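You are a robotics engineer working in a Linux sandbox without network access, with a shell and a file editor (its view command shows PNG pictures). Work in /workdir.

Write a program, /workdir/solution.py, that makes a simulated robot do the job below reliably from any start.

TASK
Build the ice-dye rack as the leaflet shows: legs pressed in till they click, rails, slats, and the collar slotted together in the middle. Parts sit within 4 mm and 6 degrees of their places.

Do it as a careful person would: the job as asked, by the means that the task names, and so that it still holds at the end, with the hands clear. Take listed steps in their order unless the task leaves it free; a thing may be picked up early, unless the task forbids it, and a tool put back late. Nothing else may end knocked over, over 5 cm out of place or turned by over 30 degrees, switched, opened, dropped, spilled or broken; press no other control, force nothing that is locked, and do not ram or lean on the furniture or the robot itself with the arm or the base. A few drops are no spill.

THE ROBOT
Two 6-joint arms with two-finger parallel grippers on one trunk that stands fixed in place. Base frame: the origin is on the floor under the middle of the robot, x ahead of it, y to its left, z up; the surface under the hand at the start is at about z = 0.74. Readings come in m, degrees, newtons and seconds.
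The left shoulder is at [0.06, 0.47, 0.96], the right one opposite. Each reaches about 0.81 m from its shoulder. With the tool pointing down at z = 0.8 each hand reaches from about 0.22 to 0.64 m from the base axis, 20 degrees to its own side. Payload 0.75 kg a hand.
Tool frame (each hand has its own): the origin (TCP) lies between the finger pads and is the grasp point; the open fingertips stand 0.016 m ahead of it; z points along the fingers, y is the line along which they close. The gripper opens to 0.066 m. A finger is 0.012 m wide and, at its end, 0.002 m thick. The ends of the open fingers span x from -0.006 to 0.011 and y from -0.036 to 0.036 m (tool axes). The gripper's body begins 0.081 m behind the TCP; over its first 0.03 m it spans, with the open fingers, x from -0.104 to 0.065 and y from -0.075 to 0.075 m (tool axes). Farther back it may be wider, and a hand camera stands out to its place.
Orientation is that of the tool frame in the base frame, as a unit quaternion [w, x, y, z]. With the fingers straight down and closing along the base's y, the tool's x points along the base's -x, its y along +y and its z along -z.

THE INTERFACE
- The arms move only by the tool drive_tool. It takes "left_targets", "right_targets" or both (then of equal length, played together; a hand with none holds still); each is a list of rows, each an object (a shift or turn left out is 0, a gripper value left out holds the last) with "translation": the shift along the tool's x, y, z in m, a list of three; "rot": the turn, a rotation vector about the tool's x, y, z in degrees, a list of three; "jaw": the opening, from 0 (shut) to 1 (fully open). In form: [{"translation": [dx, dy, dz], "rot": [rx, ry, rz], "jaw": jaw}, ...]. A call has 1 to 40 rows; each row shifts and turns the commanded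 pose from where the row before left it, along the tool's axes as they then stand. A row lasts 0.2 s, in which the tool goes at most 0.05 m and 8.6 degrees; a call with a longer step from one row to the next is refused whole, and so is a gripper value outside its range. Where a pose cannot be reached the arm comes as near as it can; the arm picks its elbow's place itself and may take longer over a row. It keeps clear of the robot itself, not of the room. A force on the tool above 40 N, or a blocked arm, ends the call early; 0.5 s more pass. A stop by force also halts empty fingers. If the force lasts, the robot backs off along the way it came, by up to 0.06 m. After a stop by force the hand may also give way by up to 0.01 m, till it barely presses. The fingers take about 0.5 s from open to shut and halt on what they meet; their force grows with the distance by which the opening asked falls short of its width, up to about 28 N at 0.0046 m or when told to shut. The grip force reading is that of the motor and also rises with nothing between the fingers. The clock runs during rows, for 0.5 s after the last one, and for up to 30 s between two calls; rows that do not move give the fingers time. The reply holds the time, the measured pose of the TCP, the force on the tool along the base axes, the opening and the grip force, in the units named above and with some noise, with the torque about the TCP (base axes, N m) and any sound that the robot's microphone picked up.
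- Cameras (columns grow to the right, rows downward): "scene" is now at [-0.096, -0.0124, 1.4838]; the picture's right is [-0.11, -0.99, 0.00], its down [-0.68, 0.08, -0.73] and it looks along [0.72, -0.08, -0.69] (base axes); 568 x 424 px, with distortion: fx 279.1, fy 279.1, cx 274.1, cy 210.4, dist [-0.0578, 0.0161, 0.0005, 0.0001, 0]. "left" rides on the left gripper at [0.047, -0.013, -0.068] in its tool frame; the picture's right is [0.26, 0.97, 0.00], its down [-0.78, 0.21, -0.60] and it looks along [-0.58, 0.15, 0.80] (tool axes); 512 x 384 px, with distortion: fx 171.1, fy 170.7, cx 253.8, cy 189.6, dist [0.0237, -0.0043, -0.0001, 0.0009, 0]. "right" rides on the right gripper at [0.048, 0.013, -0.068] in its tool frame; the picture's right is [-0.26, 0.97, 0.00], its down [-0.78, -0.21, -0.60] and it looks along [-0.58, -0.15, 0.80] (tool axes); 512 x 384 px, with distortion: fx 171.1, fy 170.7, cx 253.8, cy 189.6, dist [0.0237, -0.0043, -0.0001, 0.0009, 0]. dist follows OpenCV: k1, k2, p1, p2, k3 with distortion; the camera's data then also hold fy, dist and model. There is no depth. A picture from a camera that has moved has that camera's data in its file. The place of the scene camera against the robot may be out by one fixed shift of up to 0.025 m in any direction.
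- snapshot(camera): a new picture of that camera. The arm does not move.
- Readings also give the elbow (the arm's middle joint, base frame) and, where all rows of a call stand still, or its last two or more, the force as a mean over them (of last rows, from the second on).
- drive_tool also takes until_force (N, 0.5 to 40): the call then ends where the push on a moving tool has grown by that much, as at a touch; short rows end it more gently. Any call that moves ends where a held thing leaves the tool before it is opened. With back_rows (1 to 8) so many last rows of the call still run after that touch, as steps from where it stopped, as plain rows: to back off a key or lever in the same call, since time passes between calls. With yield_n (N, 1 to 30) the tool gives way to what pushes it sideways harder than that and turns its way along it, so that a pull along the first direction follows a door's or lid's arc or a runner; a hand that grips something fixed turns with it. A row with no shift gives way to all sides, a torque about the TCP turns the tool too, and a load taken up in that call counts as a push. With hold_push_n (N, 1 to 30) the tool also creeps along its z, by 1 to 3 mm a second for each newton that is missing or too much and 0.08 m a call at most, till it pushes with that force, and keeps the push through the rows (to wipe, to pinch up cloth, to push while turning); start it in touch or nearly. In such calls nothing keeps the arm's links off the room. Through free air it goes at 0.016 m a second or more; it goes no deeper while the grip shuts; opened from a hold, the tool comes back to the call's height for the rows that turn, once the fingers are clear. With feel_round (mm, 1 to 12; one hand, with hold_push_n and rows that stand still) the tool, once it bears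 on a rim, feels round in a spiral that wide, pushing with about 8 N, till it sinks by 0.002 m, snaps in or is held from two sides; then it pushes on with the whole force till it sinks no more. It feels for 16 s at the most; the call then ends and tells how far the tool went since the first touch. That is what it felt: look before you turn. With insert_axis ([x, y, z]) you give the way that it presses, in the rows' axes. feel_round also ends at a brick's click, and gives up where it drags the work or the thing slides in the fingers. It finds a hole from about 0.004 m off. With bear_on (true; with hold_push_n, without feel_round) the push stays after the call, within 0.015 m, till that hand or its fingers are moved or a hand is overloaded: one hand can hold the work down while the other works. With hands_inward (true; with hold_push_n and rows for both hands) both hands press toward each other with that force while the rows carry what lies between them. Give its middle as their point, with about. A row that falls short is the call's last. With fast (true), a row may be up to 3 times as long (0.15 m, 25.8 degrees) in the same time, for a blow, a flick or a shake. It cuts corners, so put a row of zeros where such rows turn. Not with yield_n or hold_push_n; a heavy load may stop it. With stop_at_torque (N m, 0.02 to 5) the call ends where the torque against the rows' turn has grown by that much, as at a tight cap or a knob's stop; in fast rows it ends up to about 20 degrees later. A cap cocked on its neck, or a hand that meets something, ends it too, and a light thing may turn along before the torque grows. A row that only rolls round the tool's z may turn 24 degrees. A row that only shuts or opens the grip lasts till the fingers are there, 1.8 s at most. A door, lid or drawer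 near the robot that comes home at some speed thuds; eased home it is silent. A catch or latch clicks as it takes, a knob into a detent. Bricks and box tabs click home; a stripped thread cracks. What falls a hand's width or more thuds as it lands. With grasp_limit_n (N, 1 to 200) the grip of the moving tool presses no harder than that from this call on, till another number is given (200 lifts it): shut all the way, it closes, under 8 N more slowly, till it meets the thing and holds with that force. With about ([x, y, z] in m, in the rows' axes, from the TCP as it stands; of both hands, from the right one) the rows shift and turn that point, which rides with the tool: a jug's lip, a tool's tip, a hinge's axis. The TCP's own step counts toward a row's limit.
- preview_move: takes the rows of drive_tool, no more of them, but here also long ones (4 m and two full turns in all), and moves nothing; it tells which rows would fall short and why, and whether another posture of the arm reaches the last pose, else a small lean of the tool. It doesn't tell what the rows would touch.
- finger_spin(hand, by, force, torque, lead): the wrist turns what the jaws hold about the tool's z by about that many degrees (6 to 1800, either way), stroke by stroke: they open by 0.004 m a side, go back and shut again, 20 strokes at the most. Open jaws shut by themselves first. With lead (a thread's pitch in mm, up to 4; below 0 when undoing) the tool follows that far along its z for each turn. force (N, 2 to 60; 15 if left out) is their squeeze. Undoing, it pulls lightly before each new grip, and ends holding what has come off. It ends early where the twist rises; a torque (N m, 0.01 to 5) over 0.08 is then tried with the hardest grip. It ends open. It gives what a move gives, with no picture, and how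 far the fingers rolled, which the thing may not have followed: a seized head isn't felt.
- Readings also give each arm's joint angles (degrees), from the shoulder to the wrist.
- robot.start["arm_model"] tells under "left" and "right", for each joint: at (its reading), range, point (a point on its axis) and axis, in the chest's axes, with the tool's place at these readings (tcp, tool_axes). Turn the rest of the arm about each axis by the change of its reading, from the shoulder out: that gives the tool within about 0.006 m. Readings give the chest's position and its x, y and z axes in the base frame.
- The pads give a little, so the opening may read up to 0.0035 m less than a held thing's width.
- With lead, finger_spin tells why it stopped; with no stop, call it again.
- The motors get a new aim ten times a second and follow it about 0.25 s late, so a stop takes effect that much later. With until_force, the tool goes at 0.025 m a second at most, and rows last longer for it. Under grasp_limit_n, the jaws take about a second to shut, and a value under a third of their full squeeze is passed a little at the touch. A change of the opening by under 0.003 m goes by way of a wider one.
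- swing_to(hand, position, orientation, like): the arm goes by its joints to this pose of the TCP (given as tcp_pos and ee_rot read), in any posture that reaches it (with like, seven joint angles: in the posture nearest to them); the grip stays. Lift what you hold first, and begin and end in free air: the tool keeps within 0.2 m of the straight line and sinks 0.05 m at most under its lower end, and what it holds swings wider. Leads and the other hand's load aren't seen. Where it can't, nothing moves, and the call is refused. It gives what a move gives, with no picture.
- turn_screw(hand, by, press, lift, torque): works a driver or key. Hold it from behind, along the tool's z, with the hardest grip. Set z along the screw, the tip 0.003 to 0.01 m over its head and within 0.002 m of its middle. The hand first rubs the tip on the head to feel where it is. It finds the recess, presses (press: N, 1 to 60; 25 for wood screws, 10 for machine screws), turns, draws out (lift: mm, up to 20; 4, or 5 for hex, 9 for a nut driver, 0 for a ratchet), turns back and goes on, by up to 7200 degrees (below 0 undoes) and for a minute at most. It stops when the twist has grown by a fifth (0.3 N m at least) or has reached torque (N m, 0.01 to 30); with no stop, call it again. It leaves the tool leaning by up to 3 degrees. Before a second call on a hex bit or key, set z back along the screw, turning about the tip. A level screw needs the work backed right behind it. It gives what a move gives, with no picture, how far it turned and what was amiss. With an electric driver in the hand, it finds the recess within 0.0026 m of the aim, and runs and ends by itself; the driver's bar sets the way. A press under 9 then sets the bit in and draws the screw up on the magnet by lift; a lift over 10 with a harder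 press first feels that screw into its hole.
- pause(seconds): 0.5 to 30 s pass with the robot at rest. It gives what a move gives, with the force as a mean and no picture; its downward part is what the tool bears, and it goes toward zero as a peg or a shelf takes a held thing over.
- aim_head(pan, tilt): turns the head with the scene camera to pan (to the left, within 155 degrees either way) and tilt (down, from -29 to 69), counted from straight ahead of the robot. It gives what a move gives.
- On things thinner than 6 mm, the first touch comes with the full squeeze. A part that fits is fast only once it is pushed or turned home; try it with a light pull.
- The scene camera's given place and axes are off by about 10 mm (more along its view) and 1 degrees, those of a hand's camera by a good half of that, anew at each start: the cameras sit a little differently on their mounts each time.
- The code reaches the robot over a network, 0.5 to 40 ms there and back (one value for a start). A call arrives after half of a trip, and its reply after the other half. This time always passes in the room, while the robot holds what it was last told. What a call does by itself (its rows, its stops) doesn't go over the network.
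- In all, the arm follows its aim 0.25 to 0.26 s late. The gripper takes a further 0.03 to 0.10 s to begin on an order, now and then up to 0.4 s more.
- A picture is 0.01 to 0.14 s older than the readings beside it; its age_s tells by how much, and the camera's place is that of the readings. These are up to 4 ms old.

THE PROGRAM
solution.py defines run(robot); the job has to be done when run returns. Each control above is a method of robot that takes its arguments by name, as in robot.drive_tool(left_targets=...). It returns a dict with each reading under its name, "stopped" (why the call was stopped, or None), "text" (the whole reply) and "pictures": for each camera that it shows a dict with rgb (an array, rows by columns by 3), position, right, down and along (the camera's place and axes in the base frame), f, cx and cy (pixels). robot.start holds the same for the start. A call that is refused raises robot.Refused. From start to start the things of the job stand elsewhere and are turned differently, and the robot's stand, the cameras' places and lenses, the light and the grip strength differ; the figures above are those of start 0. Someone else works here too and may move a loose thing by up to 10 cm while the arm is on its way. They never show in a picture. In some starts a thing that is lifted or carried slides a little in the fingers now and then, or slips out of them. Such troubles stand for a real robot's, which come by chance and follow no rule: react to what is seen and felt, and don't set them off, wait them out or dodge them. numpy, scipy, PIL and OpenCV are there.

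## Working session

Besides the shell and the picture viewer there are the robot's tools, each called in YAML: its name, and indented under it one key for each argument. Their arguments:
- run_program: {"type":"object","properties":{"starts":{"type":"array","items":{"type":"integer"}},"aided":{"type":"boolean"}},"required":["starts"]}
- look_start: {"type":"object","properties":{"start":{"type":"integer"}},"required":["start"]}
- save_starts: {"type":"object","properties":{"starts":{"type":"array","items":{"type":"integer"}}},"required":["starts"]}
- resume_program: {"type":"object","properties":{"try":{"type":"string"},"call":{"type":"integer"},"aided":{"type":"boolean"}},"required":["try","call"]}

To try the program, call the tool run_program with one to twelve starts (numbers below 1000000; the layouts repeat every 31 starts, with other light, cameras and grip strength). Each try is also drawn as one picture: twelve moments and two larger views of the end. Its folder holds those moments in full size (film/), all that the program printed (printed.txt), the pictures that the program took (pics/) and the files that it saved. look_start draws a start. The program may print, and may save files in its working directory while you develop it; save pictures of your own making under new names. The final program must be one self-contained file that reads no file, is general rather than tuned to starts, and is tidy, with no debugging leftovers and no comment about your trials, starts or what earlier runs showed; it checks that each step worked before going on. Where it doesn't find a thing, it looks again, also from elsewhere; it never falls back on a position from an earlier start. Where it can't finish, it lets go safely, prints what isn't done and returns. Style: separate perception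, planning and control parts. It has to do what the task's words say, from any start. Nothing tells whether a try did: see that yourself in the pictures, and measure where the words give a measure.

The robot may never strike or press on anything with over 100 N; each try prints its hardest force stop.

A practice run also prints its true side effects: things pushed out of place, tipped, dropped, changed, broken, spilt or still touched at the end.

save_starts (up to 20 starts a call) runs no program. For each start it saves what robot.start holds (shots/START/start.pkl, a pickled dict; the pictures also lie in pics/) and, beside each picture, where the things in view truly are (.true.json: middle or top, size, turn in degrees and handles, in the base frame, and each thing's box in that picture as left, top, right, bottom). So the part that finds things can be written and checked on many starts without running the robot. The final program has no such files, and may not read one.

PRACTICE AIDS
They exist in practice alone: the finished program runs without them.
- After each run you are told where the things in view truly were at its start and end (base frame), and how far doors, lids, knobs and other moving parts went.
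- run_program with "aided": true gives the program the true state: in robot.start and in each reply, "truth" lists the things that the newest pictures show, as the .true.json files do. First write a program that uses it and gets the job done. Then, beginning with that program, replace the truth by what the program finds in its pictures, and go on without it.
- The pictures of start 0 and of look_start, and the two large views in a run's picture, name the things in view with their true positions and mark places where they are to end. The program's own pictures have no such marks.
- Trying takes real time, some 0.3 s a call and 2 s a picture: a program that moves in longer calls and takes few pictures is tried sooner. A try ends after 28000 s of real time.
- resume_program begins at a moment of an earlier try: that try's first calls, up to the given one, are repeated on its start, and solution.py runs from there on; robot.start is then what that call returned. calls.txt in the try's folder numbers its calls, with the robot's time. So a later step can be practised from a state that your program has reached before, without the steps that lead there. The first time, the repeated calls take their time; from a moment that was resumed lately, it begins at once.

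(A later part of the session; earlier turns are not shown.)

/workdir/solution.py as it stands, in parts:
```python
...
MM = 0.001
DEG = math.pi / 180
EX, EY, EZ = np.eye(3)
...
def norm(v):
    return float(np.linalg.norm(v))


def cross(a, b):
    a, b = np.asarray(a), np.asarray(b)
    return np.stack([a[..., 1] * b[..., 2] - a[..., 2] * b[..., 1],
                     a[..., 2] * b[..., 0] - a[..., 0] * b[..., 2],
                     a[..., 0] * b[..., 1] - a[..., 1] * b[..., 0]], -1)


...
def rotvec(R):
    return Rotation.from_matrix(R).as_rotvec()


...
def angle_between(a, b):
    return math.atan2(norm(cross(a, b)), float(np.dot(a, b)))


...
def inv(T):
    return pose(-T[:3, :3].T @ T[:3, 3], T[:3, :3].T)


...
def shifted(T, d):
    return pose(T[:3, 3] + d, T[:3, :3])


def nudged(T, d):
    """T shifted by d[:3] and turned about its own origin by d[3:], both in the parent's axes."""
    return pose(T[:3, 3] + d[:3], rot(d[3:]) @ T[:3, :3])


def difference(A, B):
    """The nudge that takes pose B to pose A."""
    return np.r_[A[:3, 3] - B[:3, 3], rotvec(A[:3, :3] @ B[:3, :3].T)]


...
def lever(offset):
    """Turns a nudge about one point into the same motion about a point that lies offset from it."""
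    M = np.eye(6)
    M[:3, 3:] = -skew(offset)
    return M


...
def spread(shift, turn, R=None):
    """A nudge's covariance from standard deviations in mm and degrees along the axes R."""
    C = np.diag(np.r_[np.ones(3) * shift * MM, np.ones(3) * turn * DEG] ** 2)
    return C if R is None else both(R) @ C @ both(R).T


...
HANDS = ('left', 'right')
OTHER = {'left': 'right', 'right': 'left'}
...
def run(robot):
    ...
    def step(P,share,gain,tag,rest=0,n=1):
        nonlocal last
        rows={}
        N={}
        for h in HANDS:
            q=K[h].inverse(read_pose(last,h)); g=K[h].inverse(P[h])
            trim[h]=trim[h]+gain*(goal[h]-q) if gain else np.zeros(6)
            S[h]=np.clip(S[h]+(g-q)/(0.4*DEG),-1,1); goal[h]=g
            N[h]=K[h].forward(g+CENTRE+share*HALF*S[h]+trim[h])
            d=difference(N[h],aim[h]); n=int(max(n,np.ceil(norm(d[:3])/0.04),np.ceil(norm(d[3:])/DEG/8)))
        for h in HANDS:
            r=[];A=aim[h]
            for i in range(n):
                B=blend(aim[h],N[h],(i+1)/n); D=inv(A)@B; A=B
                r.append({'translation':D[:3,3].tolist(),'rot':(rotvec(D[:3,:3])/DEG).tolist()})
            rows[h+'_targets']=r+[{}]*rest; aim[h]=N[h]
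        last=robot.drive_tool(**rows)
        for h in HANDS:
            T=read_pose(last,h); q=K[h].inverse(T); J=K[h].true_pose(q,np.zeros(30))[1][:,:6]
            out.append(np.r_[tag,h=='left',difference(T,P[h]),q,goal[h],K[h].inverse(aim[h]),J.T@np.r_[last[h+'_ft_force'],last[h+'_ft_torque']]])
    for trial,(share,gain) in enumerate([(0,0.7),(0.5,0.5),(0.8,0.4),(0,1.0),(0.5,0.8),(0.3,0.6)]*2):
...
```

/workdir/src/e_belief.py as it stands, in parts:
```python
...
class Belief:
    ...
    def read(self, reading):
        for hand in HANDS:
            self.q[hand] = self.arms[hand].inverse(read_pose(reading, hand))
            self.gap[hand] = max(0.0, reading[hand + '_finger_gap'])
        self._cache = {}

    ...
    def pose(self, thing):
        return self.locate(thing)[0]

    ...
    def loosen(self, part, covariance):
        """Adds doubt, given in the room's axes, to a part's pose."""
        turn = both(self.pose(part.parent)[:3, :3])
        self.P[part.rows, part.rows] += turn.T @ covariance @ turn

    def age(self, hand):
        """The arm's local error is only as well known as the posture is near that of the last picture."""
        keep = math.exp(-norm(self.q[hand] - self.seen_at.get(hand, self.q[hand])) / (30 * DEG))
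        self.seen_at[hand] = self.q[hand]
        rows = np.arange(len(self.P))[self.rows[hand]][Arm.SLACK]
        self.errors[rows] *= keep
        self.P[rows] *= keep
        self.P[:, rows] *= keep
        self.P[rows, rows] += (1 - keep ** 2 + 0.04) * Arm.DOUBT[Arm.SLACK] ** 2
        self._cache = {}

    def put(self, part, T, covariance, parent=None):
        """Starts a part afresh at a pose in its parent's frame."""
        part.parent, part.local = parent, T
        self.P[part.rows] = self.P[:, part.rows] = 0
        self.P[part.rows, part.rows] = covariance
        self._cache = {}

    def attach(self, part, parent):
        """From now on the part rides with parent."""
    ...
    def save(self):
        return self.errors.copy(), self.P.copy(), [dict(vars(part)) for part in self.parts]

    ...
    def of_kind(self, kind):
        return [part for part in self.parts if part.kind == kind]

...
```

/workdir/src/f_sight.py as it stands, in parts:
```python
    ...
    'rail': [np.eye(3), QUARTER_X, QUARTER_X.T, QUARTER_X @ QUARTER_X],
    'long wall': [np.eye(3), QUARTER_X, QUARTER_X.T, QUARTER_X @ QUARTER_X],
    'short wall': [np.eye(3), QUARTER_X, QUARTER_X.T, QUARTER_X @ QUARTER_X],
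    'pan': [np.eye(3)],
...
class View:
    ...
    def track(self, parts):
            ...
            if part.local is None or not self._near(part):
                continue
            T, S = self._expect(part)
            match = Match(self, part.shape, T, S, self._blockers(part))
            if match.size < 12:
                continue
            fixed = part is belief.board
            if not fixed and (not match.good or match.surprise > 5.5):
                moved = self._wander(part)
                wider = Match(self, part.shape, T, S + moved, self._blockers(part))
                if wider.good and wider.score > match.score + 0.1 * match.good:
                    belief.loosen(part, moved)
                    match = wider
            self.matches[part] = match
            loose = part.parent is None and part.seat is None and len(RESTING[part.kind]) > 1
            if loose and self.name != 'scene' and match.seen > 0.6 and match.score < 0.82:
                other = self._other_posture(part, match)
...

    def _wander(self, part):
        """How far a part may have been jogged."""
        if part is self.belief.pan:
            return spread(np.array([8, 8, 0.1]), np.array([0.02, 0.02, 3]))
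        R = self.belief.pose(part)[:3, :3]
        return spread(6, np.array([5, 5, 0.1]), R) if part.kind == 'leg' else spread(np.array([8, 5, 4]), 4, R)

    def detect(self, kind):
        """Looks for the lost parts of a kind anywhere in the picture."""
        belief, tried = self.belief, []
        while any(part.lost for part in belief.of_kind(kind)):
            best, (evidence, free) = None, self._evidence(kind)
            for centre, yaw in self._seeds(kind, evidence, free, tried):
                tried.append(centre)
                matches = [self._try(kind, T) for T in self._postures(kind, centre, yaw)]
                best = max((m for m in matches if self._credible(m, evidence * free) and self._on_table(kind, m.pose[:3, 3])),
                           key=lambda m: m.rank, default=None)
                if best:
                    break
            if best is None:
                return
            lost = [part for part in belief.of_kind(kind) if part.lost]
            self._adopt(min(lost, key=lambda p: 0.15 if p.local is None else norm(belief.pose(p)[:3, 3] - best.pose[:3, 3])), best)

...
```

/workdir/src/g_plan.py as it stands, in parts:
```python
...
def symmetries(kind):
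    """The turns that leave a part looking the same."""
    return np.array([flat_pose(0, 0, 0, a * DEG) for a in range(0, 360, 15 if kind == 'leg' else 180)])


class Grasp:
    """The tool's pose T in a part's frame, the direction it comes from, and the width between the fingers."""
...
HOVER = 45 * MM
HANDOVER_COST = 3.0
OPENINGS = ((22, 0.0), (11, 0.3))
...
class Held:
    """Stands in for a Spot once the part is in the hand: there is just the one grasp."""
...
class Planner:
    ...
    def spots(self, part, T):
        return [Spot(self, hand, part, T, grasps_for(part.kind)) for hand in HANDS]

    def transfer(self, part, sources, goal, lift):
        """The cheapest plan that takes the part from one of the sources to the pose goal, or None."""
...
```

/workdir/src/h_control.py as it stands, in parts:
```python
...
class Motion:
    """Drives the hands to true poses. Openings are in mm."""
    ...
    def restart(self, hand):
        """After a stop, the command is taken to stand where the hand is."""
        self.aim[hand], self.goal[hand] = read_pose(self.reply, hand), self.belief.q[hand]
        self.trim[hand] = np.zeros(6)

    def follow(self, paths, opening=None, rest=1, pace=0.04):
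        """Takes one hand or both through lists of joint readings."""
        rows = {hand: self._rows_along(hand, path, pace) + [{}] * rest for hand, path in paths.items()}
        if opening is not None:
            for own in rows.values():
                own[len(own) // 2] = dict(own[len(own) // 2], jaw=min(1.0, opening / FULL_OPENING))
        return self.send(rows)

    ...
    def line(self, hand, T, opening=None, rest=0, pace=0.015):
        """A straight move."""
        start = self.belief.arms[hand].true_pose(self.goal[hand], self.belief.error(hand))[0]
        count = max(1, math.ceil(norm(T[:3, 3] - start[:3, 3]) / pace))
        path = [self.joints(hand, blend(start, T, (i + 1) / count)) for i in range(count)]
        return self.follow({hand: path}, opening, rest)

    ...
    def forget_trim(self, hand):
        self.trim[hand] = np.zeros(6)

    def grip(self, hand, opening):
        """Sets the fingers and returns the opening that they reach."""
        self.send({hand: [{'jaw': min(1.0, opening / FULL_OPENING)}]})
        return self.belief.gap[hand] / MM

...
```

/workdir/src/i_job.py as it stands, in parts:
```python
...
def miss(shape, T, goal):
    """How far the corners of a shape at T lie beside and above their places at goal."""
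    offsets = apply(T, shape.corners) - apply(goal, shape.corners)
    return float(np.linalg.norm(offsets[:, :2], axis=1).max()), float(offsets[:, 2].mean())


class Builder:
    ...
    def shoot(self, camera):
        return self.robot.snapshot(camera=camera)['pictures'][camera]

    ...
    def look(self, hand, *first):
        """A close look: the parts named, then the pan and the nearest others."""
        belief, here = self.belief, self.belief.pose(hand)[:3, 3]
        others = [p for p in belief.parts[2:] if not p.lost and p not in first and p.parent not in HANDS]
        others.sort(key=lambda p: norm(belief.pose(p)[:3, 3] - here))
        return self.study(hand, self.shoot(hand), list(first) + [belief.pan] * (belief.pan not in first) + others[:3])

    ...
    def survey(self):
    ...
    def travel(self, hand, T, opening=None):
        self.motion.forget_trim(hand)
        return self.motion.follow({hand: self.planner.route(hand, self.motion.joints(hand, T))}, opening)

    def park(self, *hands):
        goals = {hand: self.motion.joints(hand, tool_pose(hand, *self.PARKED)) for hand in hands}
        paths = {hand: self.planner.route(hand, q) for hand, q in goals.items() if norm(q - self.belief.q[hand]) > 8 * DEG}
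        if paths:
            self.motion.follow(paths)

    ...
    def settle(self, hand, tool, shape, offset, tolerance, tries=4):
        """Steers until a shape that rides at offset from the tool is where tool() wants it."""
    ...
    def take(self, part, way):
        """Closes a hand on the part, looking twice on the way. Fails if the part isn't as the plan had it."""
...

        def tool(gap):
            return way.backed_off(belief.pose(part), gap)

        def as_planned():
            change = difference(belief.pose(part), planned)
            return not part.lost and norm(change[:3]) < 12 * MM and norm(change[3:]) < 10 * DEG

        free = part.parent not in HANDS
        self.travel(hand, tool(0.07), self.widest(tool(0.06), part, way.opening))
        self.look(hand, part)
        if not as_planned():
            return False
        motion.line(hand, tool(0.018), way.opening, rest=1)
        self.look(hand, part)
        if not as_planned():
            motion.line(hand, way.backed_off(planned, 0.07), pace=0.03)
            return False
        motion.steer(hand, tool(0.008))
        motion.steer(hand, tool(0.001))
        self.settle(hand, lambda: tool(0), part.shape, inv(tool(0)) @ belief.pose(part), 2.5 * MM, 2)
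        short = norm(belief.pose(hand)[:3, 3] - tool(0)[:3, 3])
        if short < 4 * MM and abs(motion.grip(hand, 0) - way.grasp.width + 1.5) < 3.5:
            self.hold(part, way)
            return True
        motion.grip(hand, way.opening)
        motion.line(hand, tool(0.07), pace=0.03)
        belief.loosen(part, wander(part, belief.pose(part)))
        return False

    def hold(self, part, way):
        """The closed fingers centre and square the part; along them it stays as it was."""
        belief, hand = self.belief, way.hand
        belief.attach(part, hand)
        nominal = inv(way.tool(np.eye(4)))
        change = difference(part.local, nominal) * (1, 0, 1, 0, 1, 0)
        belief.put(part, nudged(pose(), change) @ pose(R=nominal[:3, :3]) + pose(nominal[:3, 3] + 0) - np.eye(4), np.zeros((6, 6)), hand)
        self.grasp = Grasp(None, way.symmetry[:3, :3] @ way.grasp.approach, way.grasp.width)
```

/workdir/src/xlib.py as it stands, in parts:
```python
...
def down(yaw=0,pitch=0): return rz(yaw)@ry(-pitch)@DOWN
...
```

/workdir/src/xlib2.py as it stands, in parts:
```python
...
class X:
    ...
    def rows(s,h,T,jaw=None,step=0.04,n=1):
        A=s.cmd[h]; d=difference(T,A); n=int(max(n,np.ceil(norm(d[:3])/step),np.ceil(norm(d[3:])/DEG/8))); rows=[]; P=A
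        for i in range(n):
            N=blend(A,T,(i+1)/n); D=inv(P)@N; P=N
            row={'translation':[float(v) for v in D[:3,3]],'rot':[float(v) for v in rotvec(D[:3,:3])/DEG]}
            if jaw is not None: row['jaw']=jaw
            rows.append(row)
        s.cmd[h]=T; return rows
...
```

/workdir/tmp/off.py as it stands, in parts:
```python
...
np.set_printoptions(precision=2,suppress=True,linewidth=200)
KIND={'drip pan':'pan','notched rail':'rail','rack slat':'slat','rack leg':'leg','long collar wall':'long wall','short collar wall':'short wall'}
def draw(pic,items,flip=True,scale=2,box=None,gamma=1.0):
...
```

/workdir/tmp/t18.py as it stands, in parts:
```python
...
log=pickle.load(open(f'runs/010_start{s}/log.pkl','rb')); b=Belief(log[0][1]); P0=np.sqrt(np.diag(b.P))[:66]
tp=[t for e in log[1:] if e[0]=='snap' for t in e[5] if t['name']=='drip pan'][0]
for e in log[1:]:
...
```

```bash
cd /workdir && python3 - <<'EOF'
s=open('src/f_sight.py').read()
old=s[s.index("    def _wander(self"):s.index("    def detect(self")]
s=s.replace(old,"").replace("self._wander(part)","belief.wander(part)")
open('src/f_sight.py','w').write(s)
s=open('src/e_belief.py').read()
s=s.replace('''    def age(self''','''    def wander(self, part):
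        """How far a part may have been jogged, or have slid in the fingers."""
        T = self.pose(part)
        if part.parent in HANDS:
            tool = self.pose(part.parent)
            arm = lever(T[:3, 3] - tool[:3, 3])
            return arm @ spread(np.array([5, 0.5, 5]), np.array([1.5, 7, 1.5]), tool[:3, :3]) @ arm.T
        if part is self.pan:
            return spread(np.array([8, 8, 0.1]), np.array([0.02, 0.02, 3]))
        if part.kind == 'leg':
            return spread(6, np.array([5, 5, 0.1]), T[:3, :3])
        return spread(np.array([8, 5, 4]), 4, T[:3, :3])

    def age(self''')
open('src/e_belief.py','w').write(s)
s=open('src/i_job.py').read()
s=s.replace("        free = part.parent not in HANDS\n","").replace("wander(part, belief.pose(part))","belief.wander(part)")
s=s[:s.index("    def hold(self")]
s=s.replace('''abs(motion.grip(hand, 0) - way.grasp.width + 1.5) < 3.5:
            self.hold(part, way)
            return True''','''abs(motion.grip(hand, 0) - way.grasp.width + 1.5) < 3.5:
            return True''')
s+='''    def hold(self, part, way):
        """The closed fingers centre and square the part; along them it stays as it was."""
        belief = self.belief
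        nominal = inv(way.tool(np.eye(4)))
        change = difference(inv(belief.pose(way.hand)) @ belief.pose(part) @ inv(nominal), np.eye(4))
        local = nudged(np.eye(4), change * (1, 0, 1, 0, 1, 0)) @ nominal
        arm = lever(local[:3, 3])
        belief.put(part, local, arm @ spread(np.array([1.0, 0.3, 1.0]), np.array([0.8, 1.5, 0.8])) @ arm.T, way.hand)
        self.grasp = Grasp(None, way.symmetry[:3, :3] @ way.grasp.approach, way.grasp.width)

    def still_held(self, part):
        """Whether the fingers still stand on the part; if not, it counts as lost below the hand."""
        hand = part.parent
        if hand in HANDS and self.belief.gap[hand] / MM < self.grasp.width - 5:
            self.belief.attach(part, None)
            part.lost = True
            self.motion.grip(hand, FULL_OPENING)
        return part.parent in HANDS

    def pick_up(self, part, way):
        self.park(OTHER[way.hand])
        if not self.take(part, way):
            return False
        self.hold(part, way)
        self.motion.forget_trim(way.hand)
        self.motion.line(way.hand, shifted(self.belief.pose(way.hand), EZ * 0.06), pace=0.02)
        return self.still_held(part)

    def hand_over(self, part, plan):
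        belief, motion, giver, grasp = self.belief, self.motion, part.parent, self.grasp
        self.travel(giver, plan.meeting @ inv(part.local))
        motion.steer(giver, plan.meeting @ inv(part.local), rest=2)
        if not self.still_held(part):
            return False
        belief.loosen(part, 0.1 * belief.wander(part))
        if not self.take(part, plan.taker):
            self.park(plan.taker.hand)
            return False
        away = -belief.pose(part)[:3, :3] @ grasp.approach
        self.hold(part, plan.taker)
        motion.grip(giver, grasp.width + 20)
        motion.line(giver, shifted(belief.pose(giver), away * 0.06), pace=0.02)
        self.park(giver)
        return self.still_held(part)

    # ---- placing -------------------------------------------------------------------
    def deliver(self, part, seat):
        """Takes the held part to a seat, by way of the other hand if need be, and lets go of it there."""
        for _ in range(5):
            if not self.still_held(part):
                return False
            self.grasp.T = inv(part.local)
            plan = self.planner.transfer(part, [Held(part.parent, self.grasp)], self.goal(seat), seat.entry + 0.008)
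            if plan is None:
                break
            if plan.taker:
                self.hand_over(part, plan)
            elif self.lower(part, plan.place, seat):
                self.release(part, plan.place)
                return True
        return False

    def goal(self, seat):
        return self.belief.pose(self.belief.pan) @ seat.T

    def lower(self, part, way, seat):
        """Lines the part up over its seat and lets it down. If it doesn't get home, it is lifted clear again."""
        belief, motion, hand = self.belief, self.motion, way.hand

        def tool(height):
            return shifted(self.goal(seat) @ way.symmetry @ inv(part.local), EZ * height)

        def height():
            return miss(part.shape, belief.pose(part), self.goal(seat) @ way.symmetry)[1]

        self.travel(hand, tool(seat.entry + 0.04))
        if not self.still_held(part):
            return False
        belief.loosen(part, 0.1 * belief.wander(part))
        self.look(hand, belief.pan, part)
        motion.line(hand, tool(seat.entry + 0.012))
        motion.steer(hand, tool(seat.entry + 0.008), rest=1)
        self.look(hand, belief.pan, part)
        motion.steer(hand, tool(seat.entry + 0.004))
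        self.settle(hand, lambda: tool(seat.entry + 0.003), part.shape, part.local, 1.1 * MM, 6)
        for level in np.arange(seat.entry, seat.guided - 0.001, -0.003):
            motion.steer(hand, tool(level), gain=0.4)
        motion.line(hand, tool(-0.004), pace=0.005, rest=1)
        if part.kind == 'leg':
            self.press(part, way, seat, tool, height)
        if height() < 2.5 * MM:
            return True
        motion.forget_trim(hand)
        motion.line(hand, tool(seat.entry + 0.04), pace=0.01)
        return False

    def press(self, part, way, seat, tool, height):
        pass

    def release(self, part, way):
        belief, motion, hand = self.belief, self.motion, way.hand
        motion.line(hand, belief.pose(hand))
        belief.attach(part, belief.pan)
        belief.loosen(part, 0.1 * belief.wander(part))
        belief.loosen(belief.pan, 0.02 * belief.wander(belief.pan))
        motion.grip(hand, way.opening)
        motion.forget_trim(hand)
        above = shifted(belief.pose(hand), EZ * 0.06)
        motion.line(hand, above, pace=0.015)
        motion.follow({hand: []}, FULL_OPENING, rest=2)
        self.look(hand, belief.pan, part)

    def off_seat(self, part, seat):
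        """The shift and the turn that lie between a part and its seat."""
        own = inv(self.goal(seat)) @ self.belief.pose(part)
        turn = angle_between(own[:3, 2], EZ) if part.kind == 'leg' else min(norm(rotvec((own @ S)[:3, :3])) for S in symmetries(part.kind))
        return own[:3, 3], turn

    def fill(self, seat):
        belief = self.belief
        for attempt in range(6):
            loose = [p for p in belief.of_kind(seat.kind) if not p.lost and p.seat is None]
            plans = [(self.planner.transfer(p, self.planner.spots(p, belief.pose(p)), self.goal(seat), seat.entry + 0.008), p) for p in loose]
            plans = [(plan.cost + (p.sightings < 2), plan, p) for plan, p in plans if plan]
            if not plans:
                return False
            _, plan, part = min(plans, key=lambda item: item[0])
            if not self.pick_up(part, plan.pick):
                if part.lost:
                    self.study(plan.pick.hand, self.shoot(plan.pick.hand), [], [seat.kind])
                continue
            if self.deliver(part, seat):
                part.seat = seat
                self.off_seat(part, seat)
                return True
            return False
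        return False
'''
open('src/i_job.py','w').write(s)
EOF
cat > src/z_debug.py <<'EOF'


# ---------------- debug layer (never part of the final program) ----------------
import pickle, time, os
np.set_printoptions(precision=1, suppress=True, linewidth=200)
KIND={'drip pan':'pan','notched rail':'rail','rack slat':'slat','rack leg':'leg','long collar wall':'long wall','short collar wall':'short wall'}
class Dbg:
    f=None; n=0; b=None; depth=0; truth=None; calls=[]
def say(*a):
    if Dbg.f is None: Dbg.f=open('debug.txt','w',buffering=1)
    print('%6.1f %4.0f'%(Dbg.b.motion.reply['t'] if Dbg.b else 0,time.process_time()),' '*Dbg.depth,*a,file=Dbg.f)
def name(x):
    if isinstance(x,Part): return '%s%d'%(x.kind[:2],(x.rows.start-66)//6)
    if isinstance(x,Way):
        G=x.grasp.T; return '%s[site %s lean %.0f open %.0f c%.1f]'%(x.hand[0],G[:3,3]*1000,math.degrees(math.asin(np.clip(cross(x.grasp.approach,G[:3,2])@G[:3,1],-1,1))),x.opening,x.cost)
    if isinstance(x,Seat): return 'seat(%s %.0f %.0f)'%(x.kind,*(x.T[:2,3]*1000))
    if isinstance(x,Plan): return 'plan c%.1f %s%s -> %s'%(x.cost,name(x.pick),' HANDOVER' if x.taker else '',name(x.place))
    if isinstance(x,np.ndarray): return str(x[:3,3]*1000) if x.shape==(4,4) else str(x*1000)
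    if isinstance(x,(tuple,list)): return '('+' '.join(map(name,x))+')'
    if isinstance(x,float): return '%.4g'%x
    return '' if callable(x) else str(x)
def traced(cls,fn,quiet=False):
    if not hasattr(cls,fn): return
    orig=getattr(cls,fn)
    def wrapper(self,*a,**k):
        if not quiet: say('>',fn,*[name(x) for x in a])
        Dbg.depth+=1
        try: r=orig(self,*a,**k)
        finally: Dbg.depth-=1
        if r is not None or quiet: say('<',fn,*([name(x) for x in a] if quiet else []),'=',name(r))
        return r
    setattr(cls,fn,wrapper)
for fn in 'fill pick_up take hand_over deliver lower press release survey search arrange_pan drag_pan put_aside set_down review finish'.split(): traced(Builder,fn)
for fn in 'off_seat choose'.split(): traced(Builder,fn,True)
traced(Motion,'grip',True)
_init=Builder.__init__
def init(self,robot):
    _init(self,robot); Dbg.b=self; os.makedirs('looks',exist_ok=True)
    pickle.dump({k:v for k,v in robot.start.items()},open('looks/start.pkl','wb'))
Builder.__init__=init
def state(b):
    e,P,parts=b.save()
    for d in parts:
        d.pop('shape'); d['parent']=b.parts.index(d['parent']) if isinstance(d['parent'],Part) else d['parent']
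        d['seat']=d['seat'] and vars(d['seat'])
    return e,P.astype(np.float64),parts,dict(b.q),dict(b.gap),dict(b.seen_at)
_shoot=Builder.shoot
def shoot(self,camera):
    r=self.robot.snapshot(camera=camera); Dbg.truth=r.get('truth'); return r['pictures'][camera]
Builder.shoot=shoot
_study=Builder.study
def study(self,camera,data,parts,search=()):
    b=self.belief; Dbg.n+=1
    ok,png=cv2.imencode('.png',np.asarray(data['rgb'],np.uint8))
    pickle.dump((state(b),camera,dict(data,rgb=png),[b.parts.index(p) for p in parts],list(search),Dbg.truth),open('looks/%03d.pkl'%Dbg.n,'wb'))
    before={p:inv(b.pose(camera))@b.pose(p) for p in parts if p.local is not None and camera in HANDS}
    v=_study(self,camera,data,parts,search); out=[]
    for p,m in v.matches.items():
        txt='%s:%.2f/%.1f%s'%(name(p),m.score,m.seen,'' if m.good else ' LOST' if p.lost else ' bad')
        if p in before and p in parts[:2]:
            d=difference(inv(b.pose(camera))@b.pose(p),before[p]); txt+=' d%s %s'%(d[:3]*1000,d[3:]/DEG)
        out.append(txt)
    say('look',Dbg.n,camera,' '.join(out))
    return v
Builder.study=study
_send=Motion.send
def send(self,rows,**o):
    r=_send(self,rows,**o); b=self.belief; rep=self.reply
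    Dbg.calls.append({k:v for k,v in rep.items() if k not in('truth','pictures')}|{'aim':dict(self.aim),'goal':dict(self.goal),'rows':{h:len(x) for h,x in rows.items()},'opt':o})
    if rep['stopped']: say('STOPPED',rep['stopped'])
    txt=rep['text'].lower()
    for w in('sound','heard','microphone'):
        if w in txt: i=txt.index(w); say('SOUND',rep['text'][max(0,i-10):i+100].replace('\n',' | ')); break
    return r
Motion.send=send
_steer=Motion.steer
def steer(self,hand,T,*a,**k):
    r=_steer(self,hand,T,*a,**k); d=difference(self.belief.pose(hand),T)
    say('steer z%.1f err'%(T[2,3]*1000),d[:3]*1000,d[3:]/DEG,'F',np.array(self.reply[hand+'_ft_force'])); return r
Motion.steer=steer
def dump(): pickle.dump(Dbg.calls,open('calls.pkl','wb'))
EOF
cat > tmp/e5.py <<'EOF'
def press(self,part,way,seat,tool,height):
    m=self.motion; h=way.hand
    say('height',height()*1000,'F',m.reply[h+'_ft_force'])
    Dbg.k=getattr(Dbg,'k',0)+1
    if Dbg.k%2:
        for d in np.arange(0.012,0.09,0.008):
            m.line(h,tool(-d)); e=difference(self.belief.pose(h),tool(0))
            say('push',d,'h %.1f'%(height()*1000),e[:3]*1000,e[3:]/DEG,'F',m.reply[h+'_ft_force'],'gap',m.reply[h+'_finger_gap'])
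            if 'click' in m.reply['text'] or m.reply['stopped']: say(m.reply['text']); break
    else:
        axis=(self.belief.pose(h)[:3,:3].T@-EZ).tolist()
        m.send({h:[{}]*5},hold_push_n=22,feel_round=3,insert_axis=axis); say(m.reply['text']); e=difference(self.belief.pose(h),tool(0))
        say('h %.1f'%(height()*1000),e[:3]*1000,e[3:]/DEG)
        m.restart(h)
Builder.press=press
def run(robot):
    b=Builder(robot)
    try:
        b.survey()
        for seat in b.steps[0]: b.fill(seat)
    finally: dump()
EOF
cat > mk.sh <<'EOF'
#!/bin/bash
# usage: mk.sh [extra files...]  -> solution.py
cat src/[a-w]_*.py "$@" > solution.py && python3 -c "import ast;ast.parse(open('solution.py').read())"
EOF
chmod +x mk.sh; ./mk.sh src/z_debug.py tmp/e5.py; grep -A16 "== start 7 " tmp/table.txt; grep "drip pan" tmp/table.txt | awk '{print NR-1,$3,$4,$7}' | column -c 200
```

```text
== start 7 L [0.3275, 0.1352, 1.0014] R [0.3882, -0.155, 0.9612] head [-4.3, 48.5] 16
   drip pan           [0.516, -0.004, 0.761] yaw   -87 tilt   0 z [0.749, 0.773] 
   long collar wall   [0.375, -0.373, 0.769] yaw    77 tilt   0 z [0.749, 0.789] 
   long collar wall   [0.469, -0.414, 0.767] yaw    85 tilt   5 z [0.74, 0.795] 
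   notched rail       [0.348, 0.029, 0.76] yaw    73 tilt   0 z [0.749, 0.771] 
   notched rail       [0.364, 0.346, 0.76] yaw    91 tilt   0 z [0.749, 0.771] 
   rack leg           [0.308, -0.171, 0.772] yaw    54 tilt   0 z [0.74, 0.805] 
   rack leg           [0.442, -0.222, 0.781] yaw   -52 tilt   0 z [0.749, 0.814] 
   rack leg           [0.515, -0.421, 0.772] yaw   116 tilt   0 z [0.74, 0.805] 
   rack leg           [0.691, -0.277, 0.772] yaw   119 tilt   0 z [0.74, 0.805] 
   rack slat          [0.48, 0.3, 0.76] yaw  -100 tilt   3 z [0.749, 0.771] 
   rack slat          [0.481, 0.354, 0.76] yaw    89 tilt   3 z [0.749, 0.772] 
   rack slat          [0.557, 0.205, 0.761] yaw   -90 tilt   0 z [0.755, 0.767] 
   rack slat          [0.557, 0.25, 0.761] yaw   -90 tilt   0 z [0.755, 0.767] 
   rack slat          [0.557, 0.385, 0.761] yaw   -90 tilt   0 z [0.755, 0.767] 
   short collar wall  [0.571, -0.436, 0.765] yaw   -87 tilt   4 z [0.74, 0.79] 
   short collar wall  [0.666, -0.14, 0.769] yaw    93 tilt   0 z [0.749, 0.789] bash: column: command not found
```

```bash
cd /workdir; ls; ls src tmp | head -100; wc -l src/*.py; cat mk.sh
```

```text
mk.sh
pics
runs
shots
solution.py
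src
start0
tmp
src:
a_geom.py
b_shapes.py
c_kin.py
d_view.py
e_belief.py
f_sight.py
g_plan.py
h_control.py
i_job.py
xlib.py
xlib2.py
z_debug.py

tmp:
a.png
ba.py
ba13.pkl
ba2.py
ba_005_start13.pkl
ba_006_start3.pkl
ba_006_start4.pkl
ba_006_start9.pkl
crop.py
e1.py
e2.py
e3.py
e4.py
e5.py
em.py
em2.py
fing.pkl
fing.py
j.py
j2.py
mont.py
mont0.png
mont1.png
mont2.png
o1
o2
off.py
r1.pkl
r2.pkl
s0.png
s1.png
sheet.py
stretch.txt
t1.py
t10.py
t11.py
t12.py
t13.py
t14.py
t15.py
t16.py
t17.py
t18.py
t19.py
t2.py
t20.py
t3.py
t4.py
t5.py
t6.py
t7.py
t8.py
t9.py
table.py
table.txt
   126 src/a_geom.py
   284 src/b_shapes.py
   106 src/c_kin.py
   231 src/d_view.py
   173 src/e_belief.py
   385 src/f_sight.py
   269 src/g_plan.py
    99 src/h_control.py
   255 src/i_job.py
    50 src/xlib.py
    31 src/xlib2.py
    81 src/z_debug.py
  2090 total
#!/bin/bash
# usage: mk.sh [extra files...]  -> solution.py
cat src/[a-w]_*.py "$@" > solution.py && python3 -c "import ast;ast.parse(open('solution.py').read())"
```

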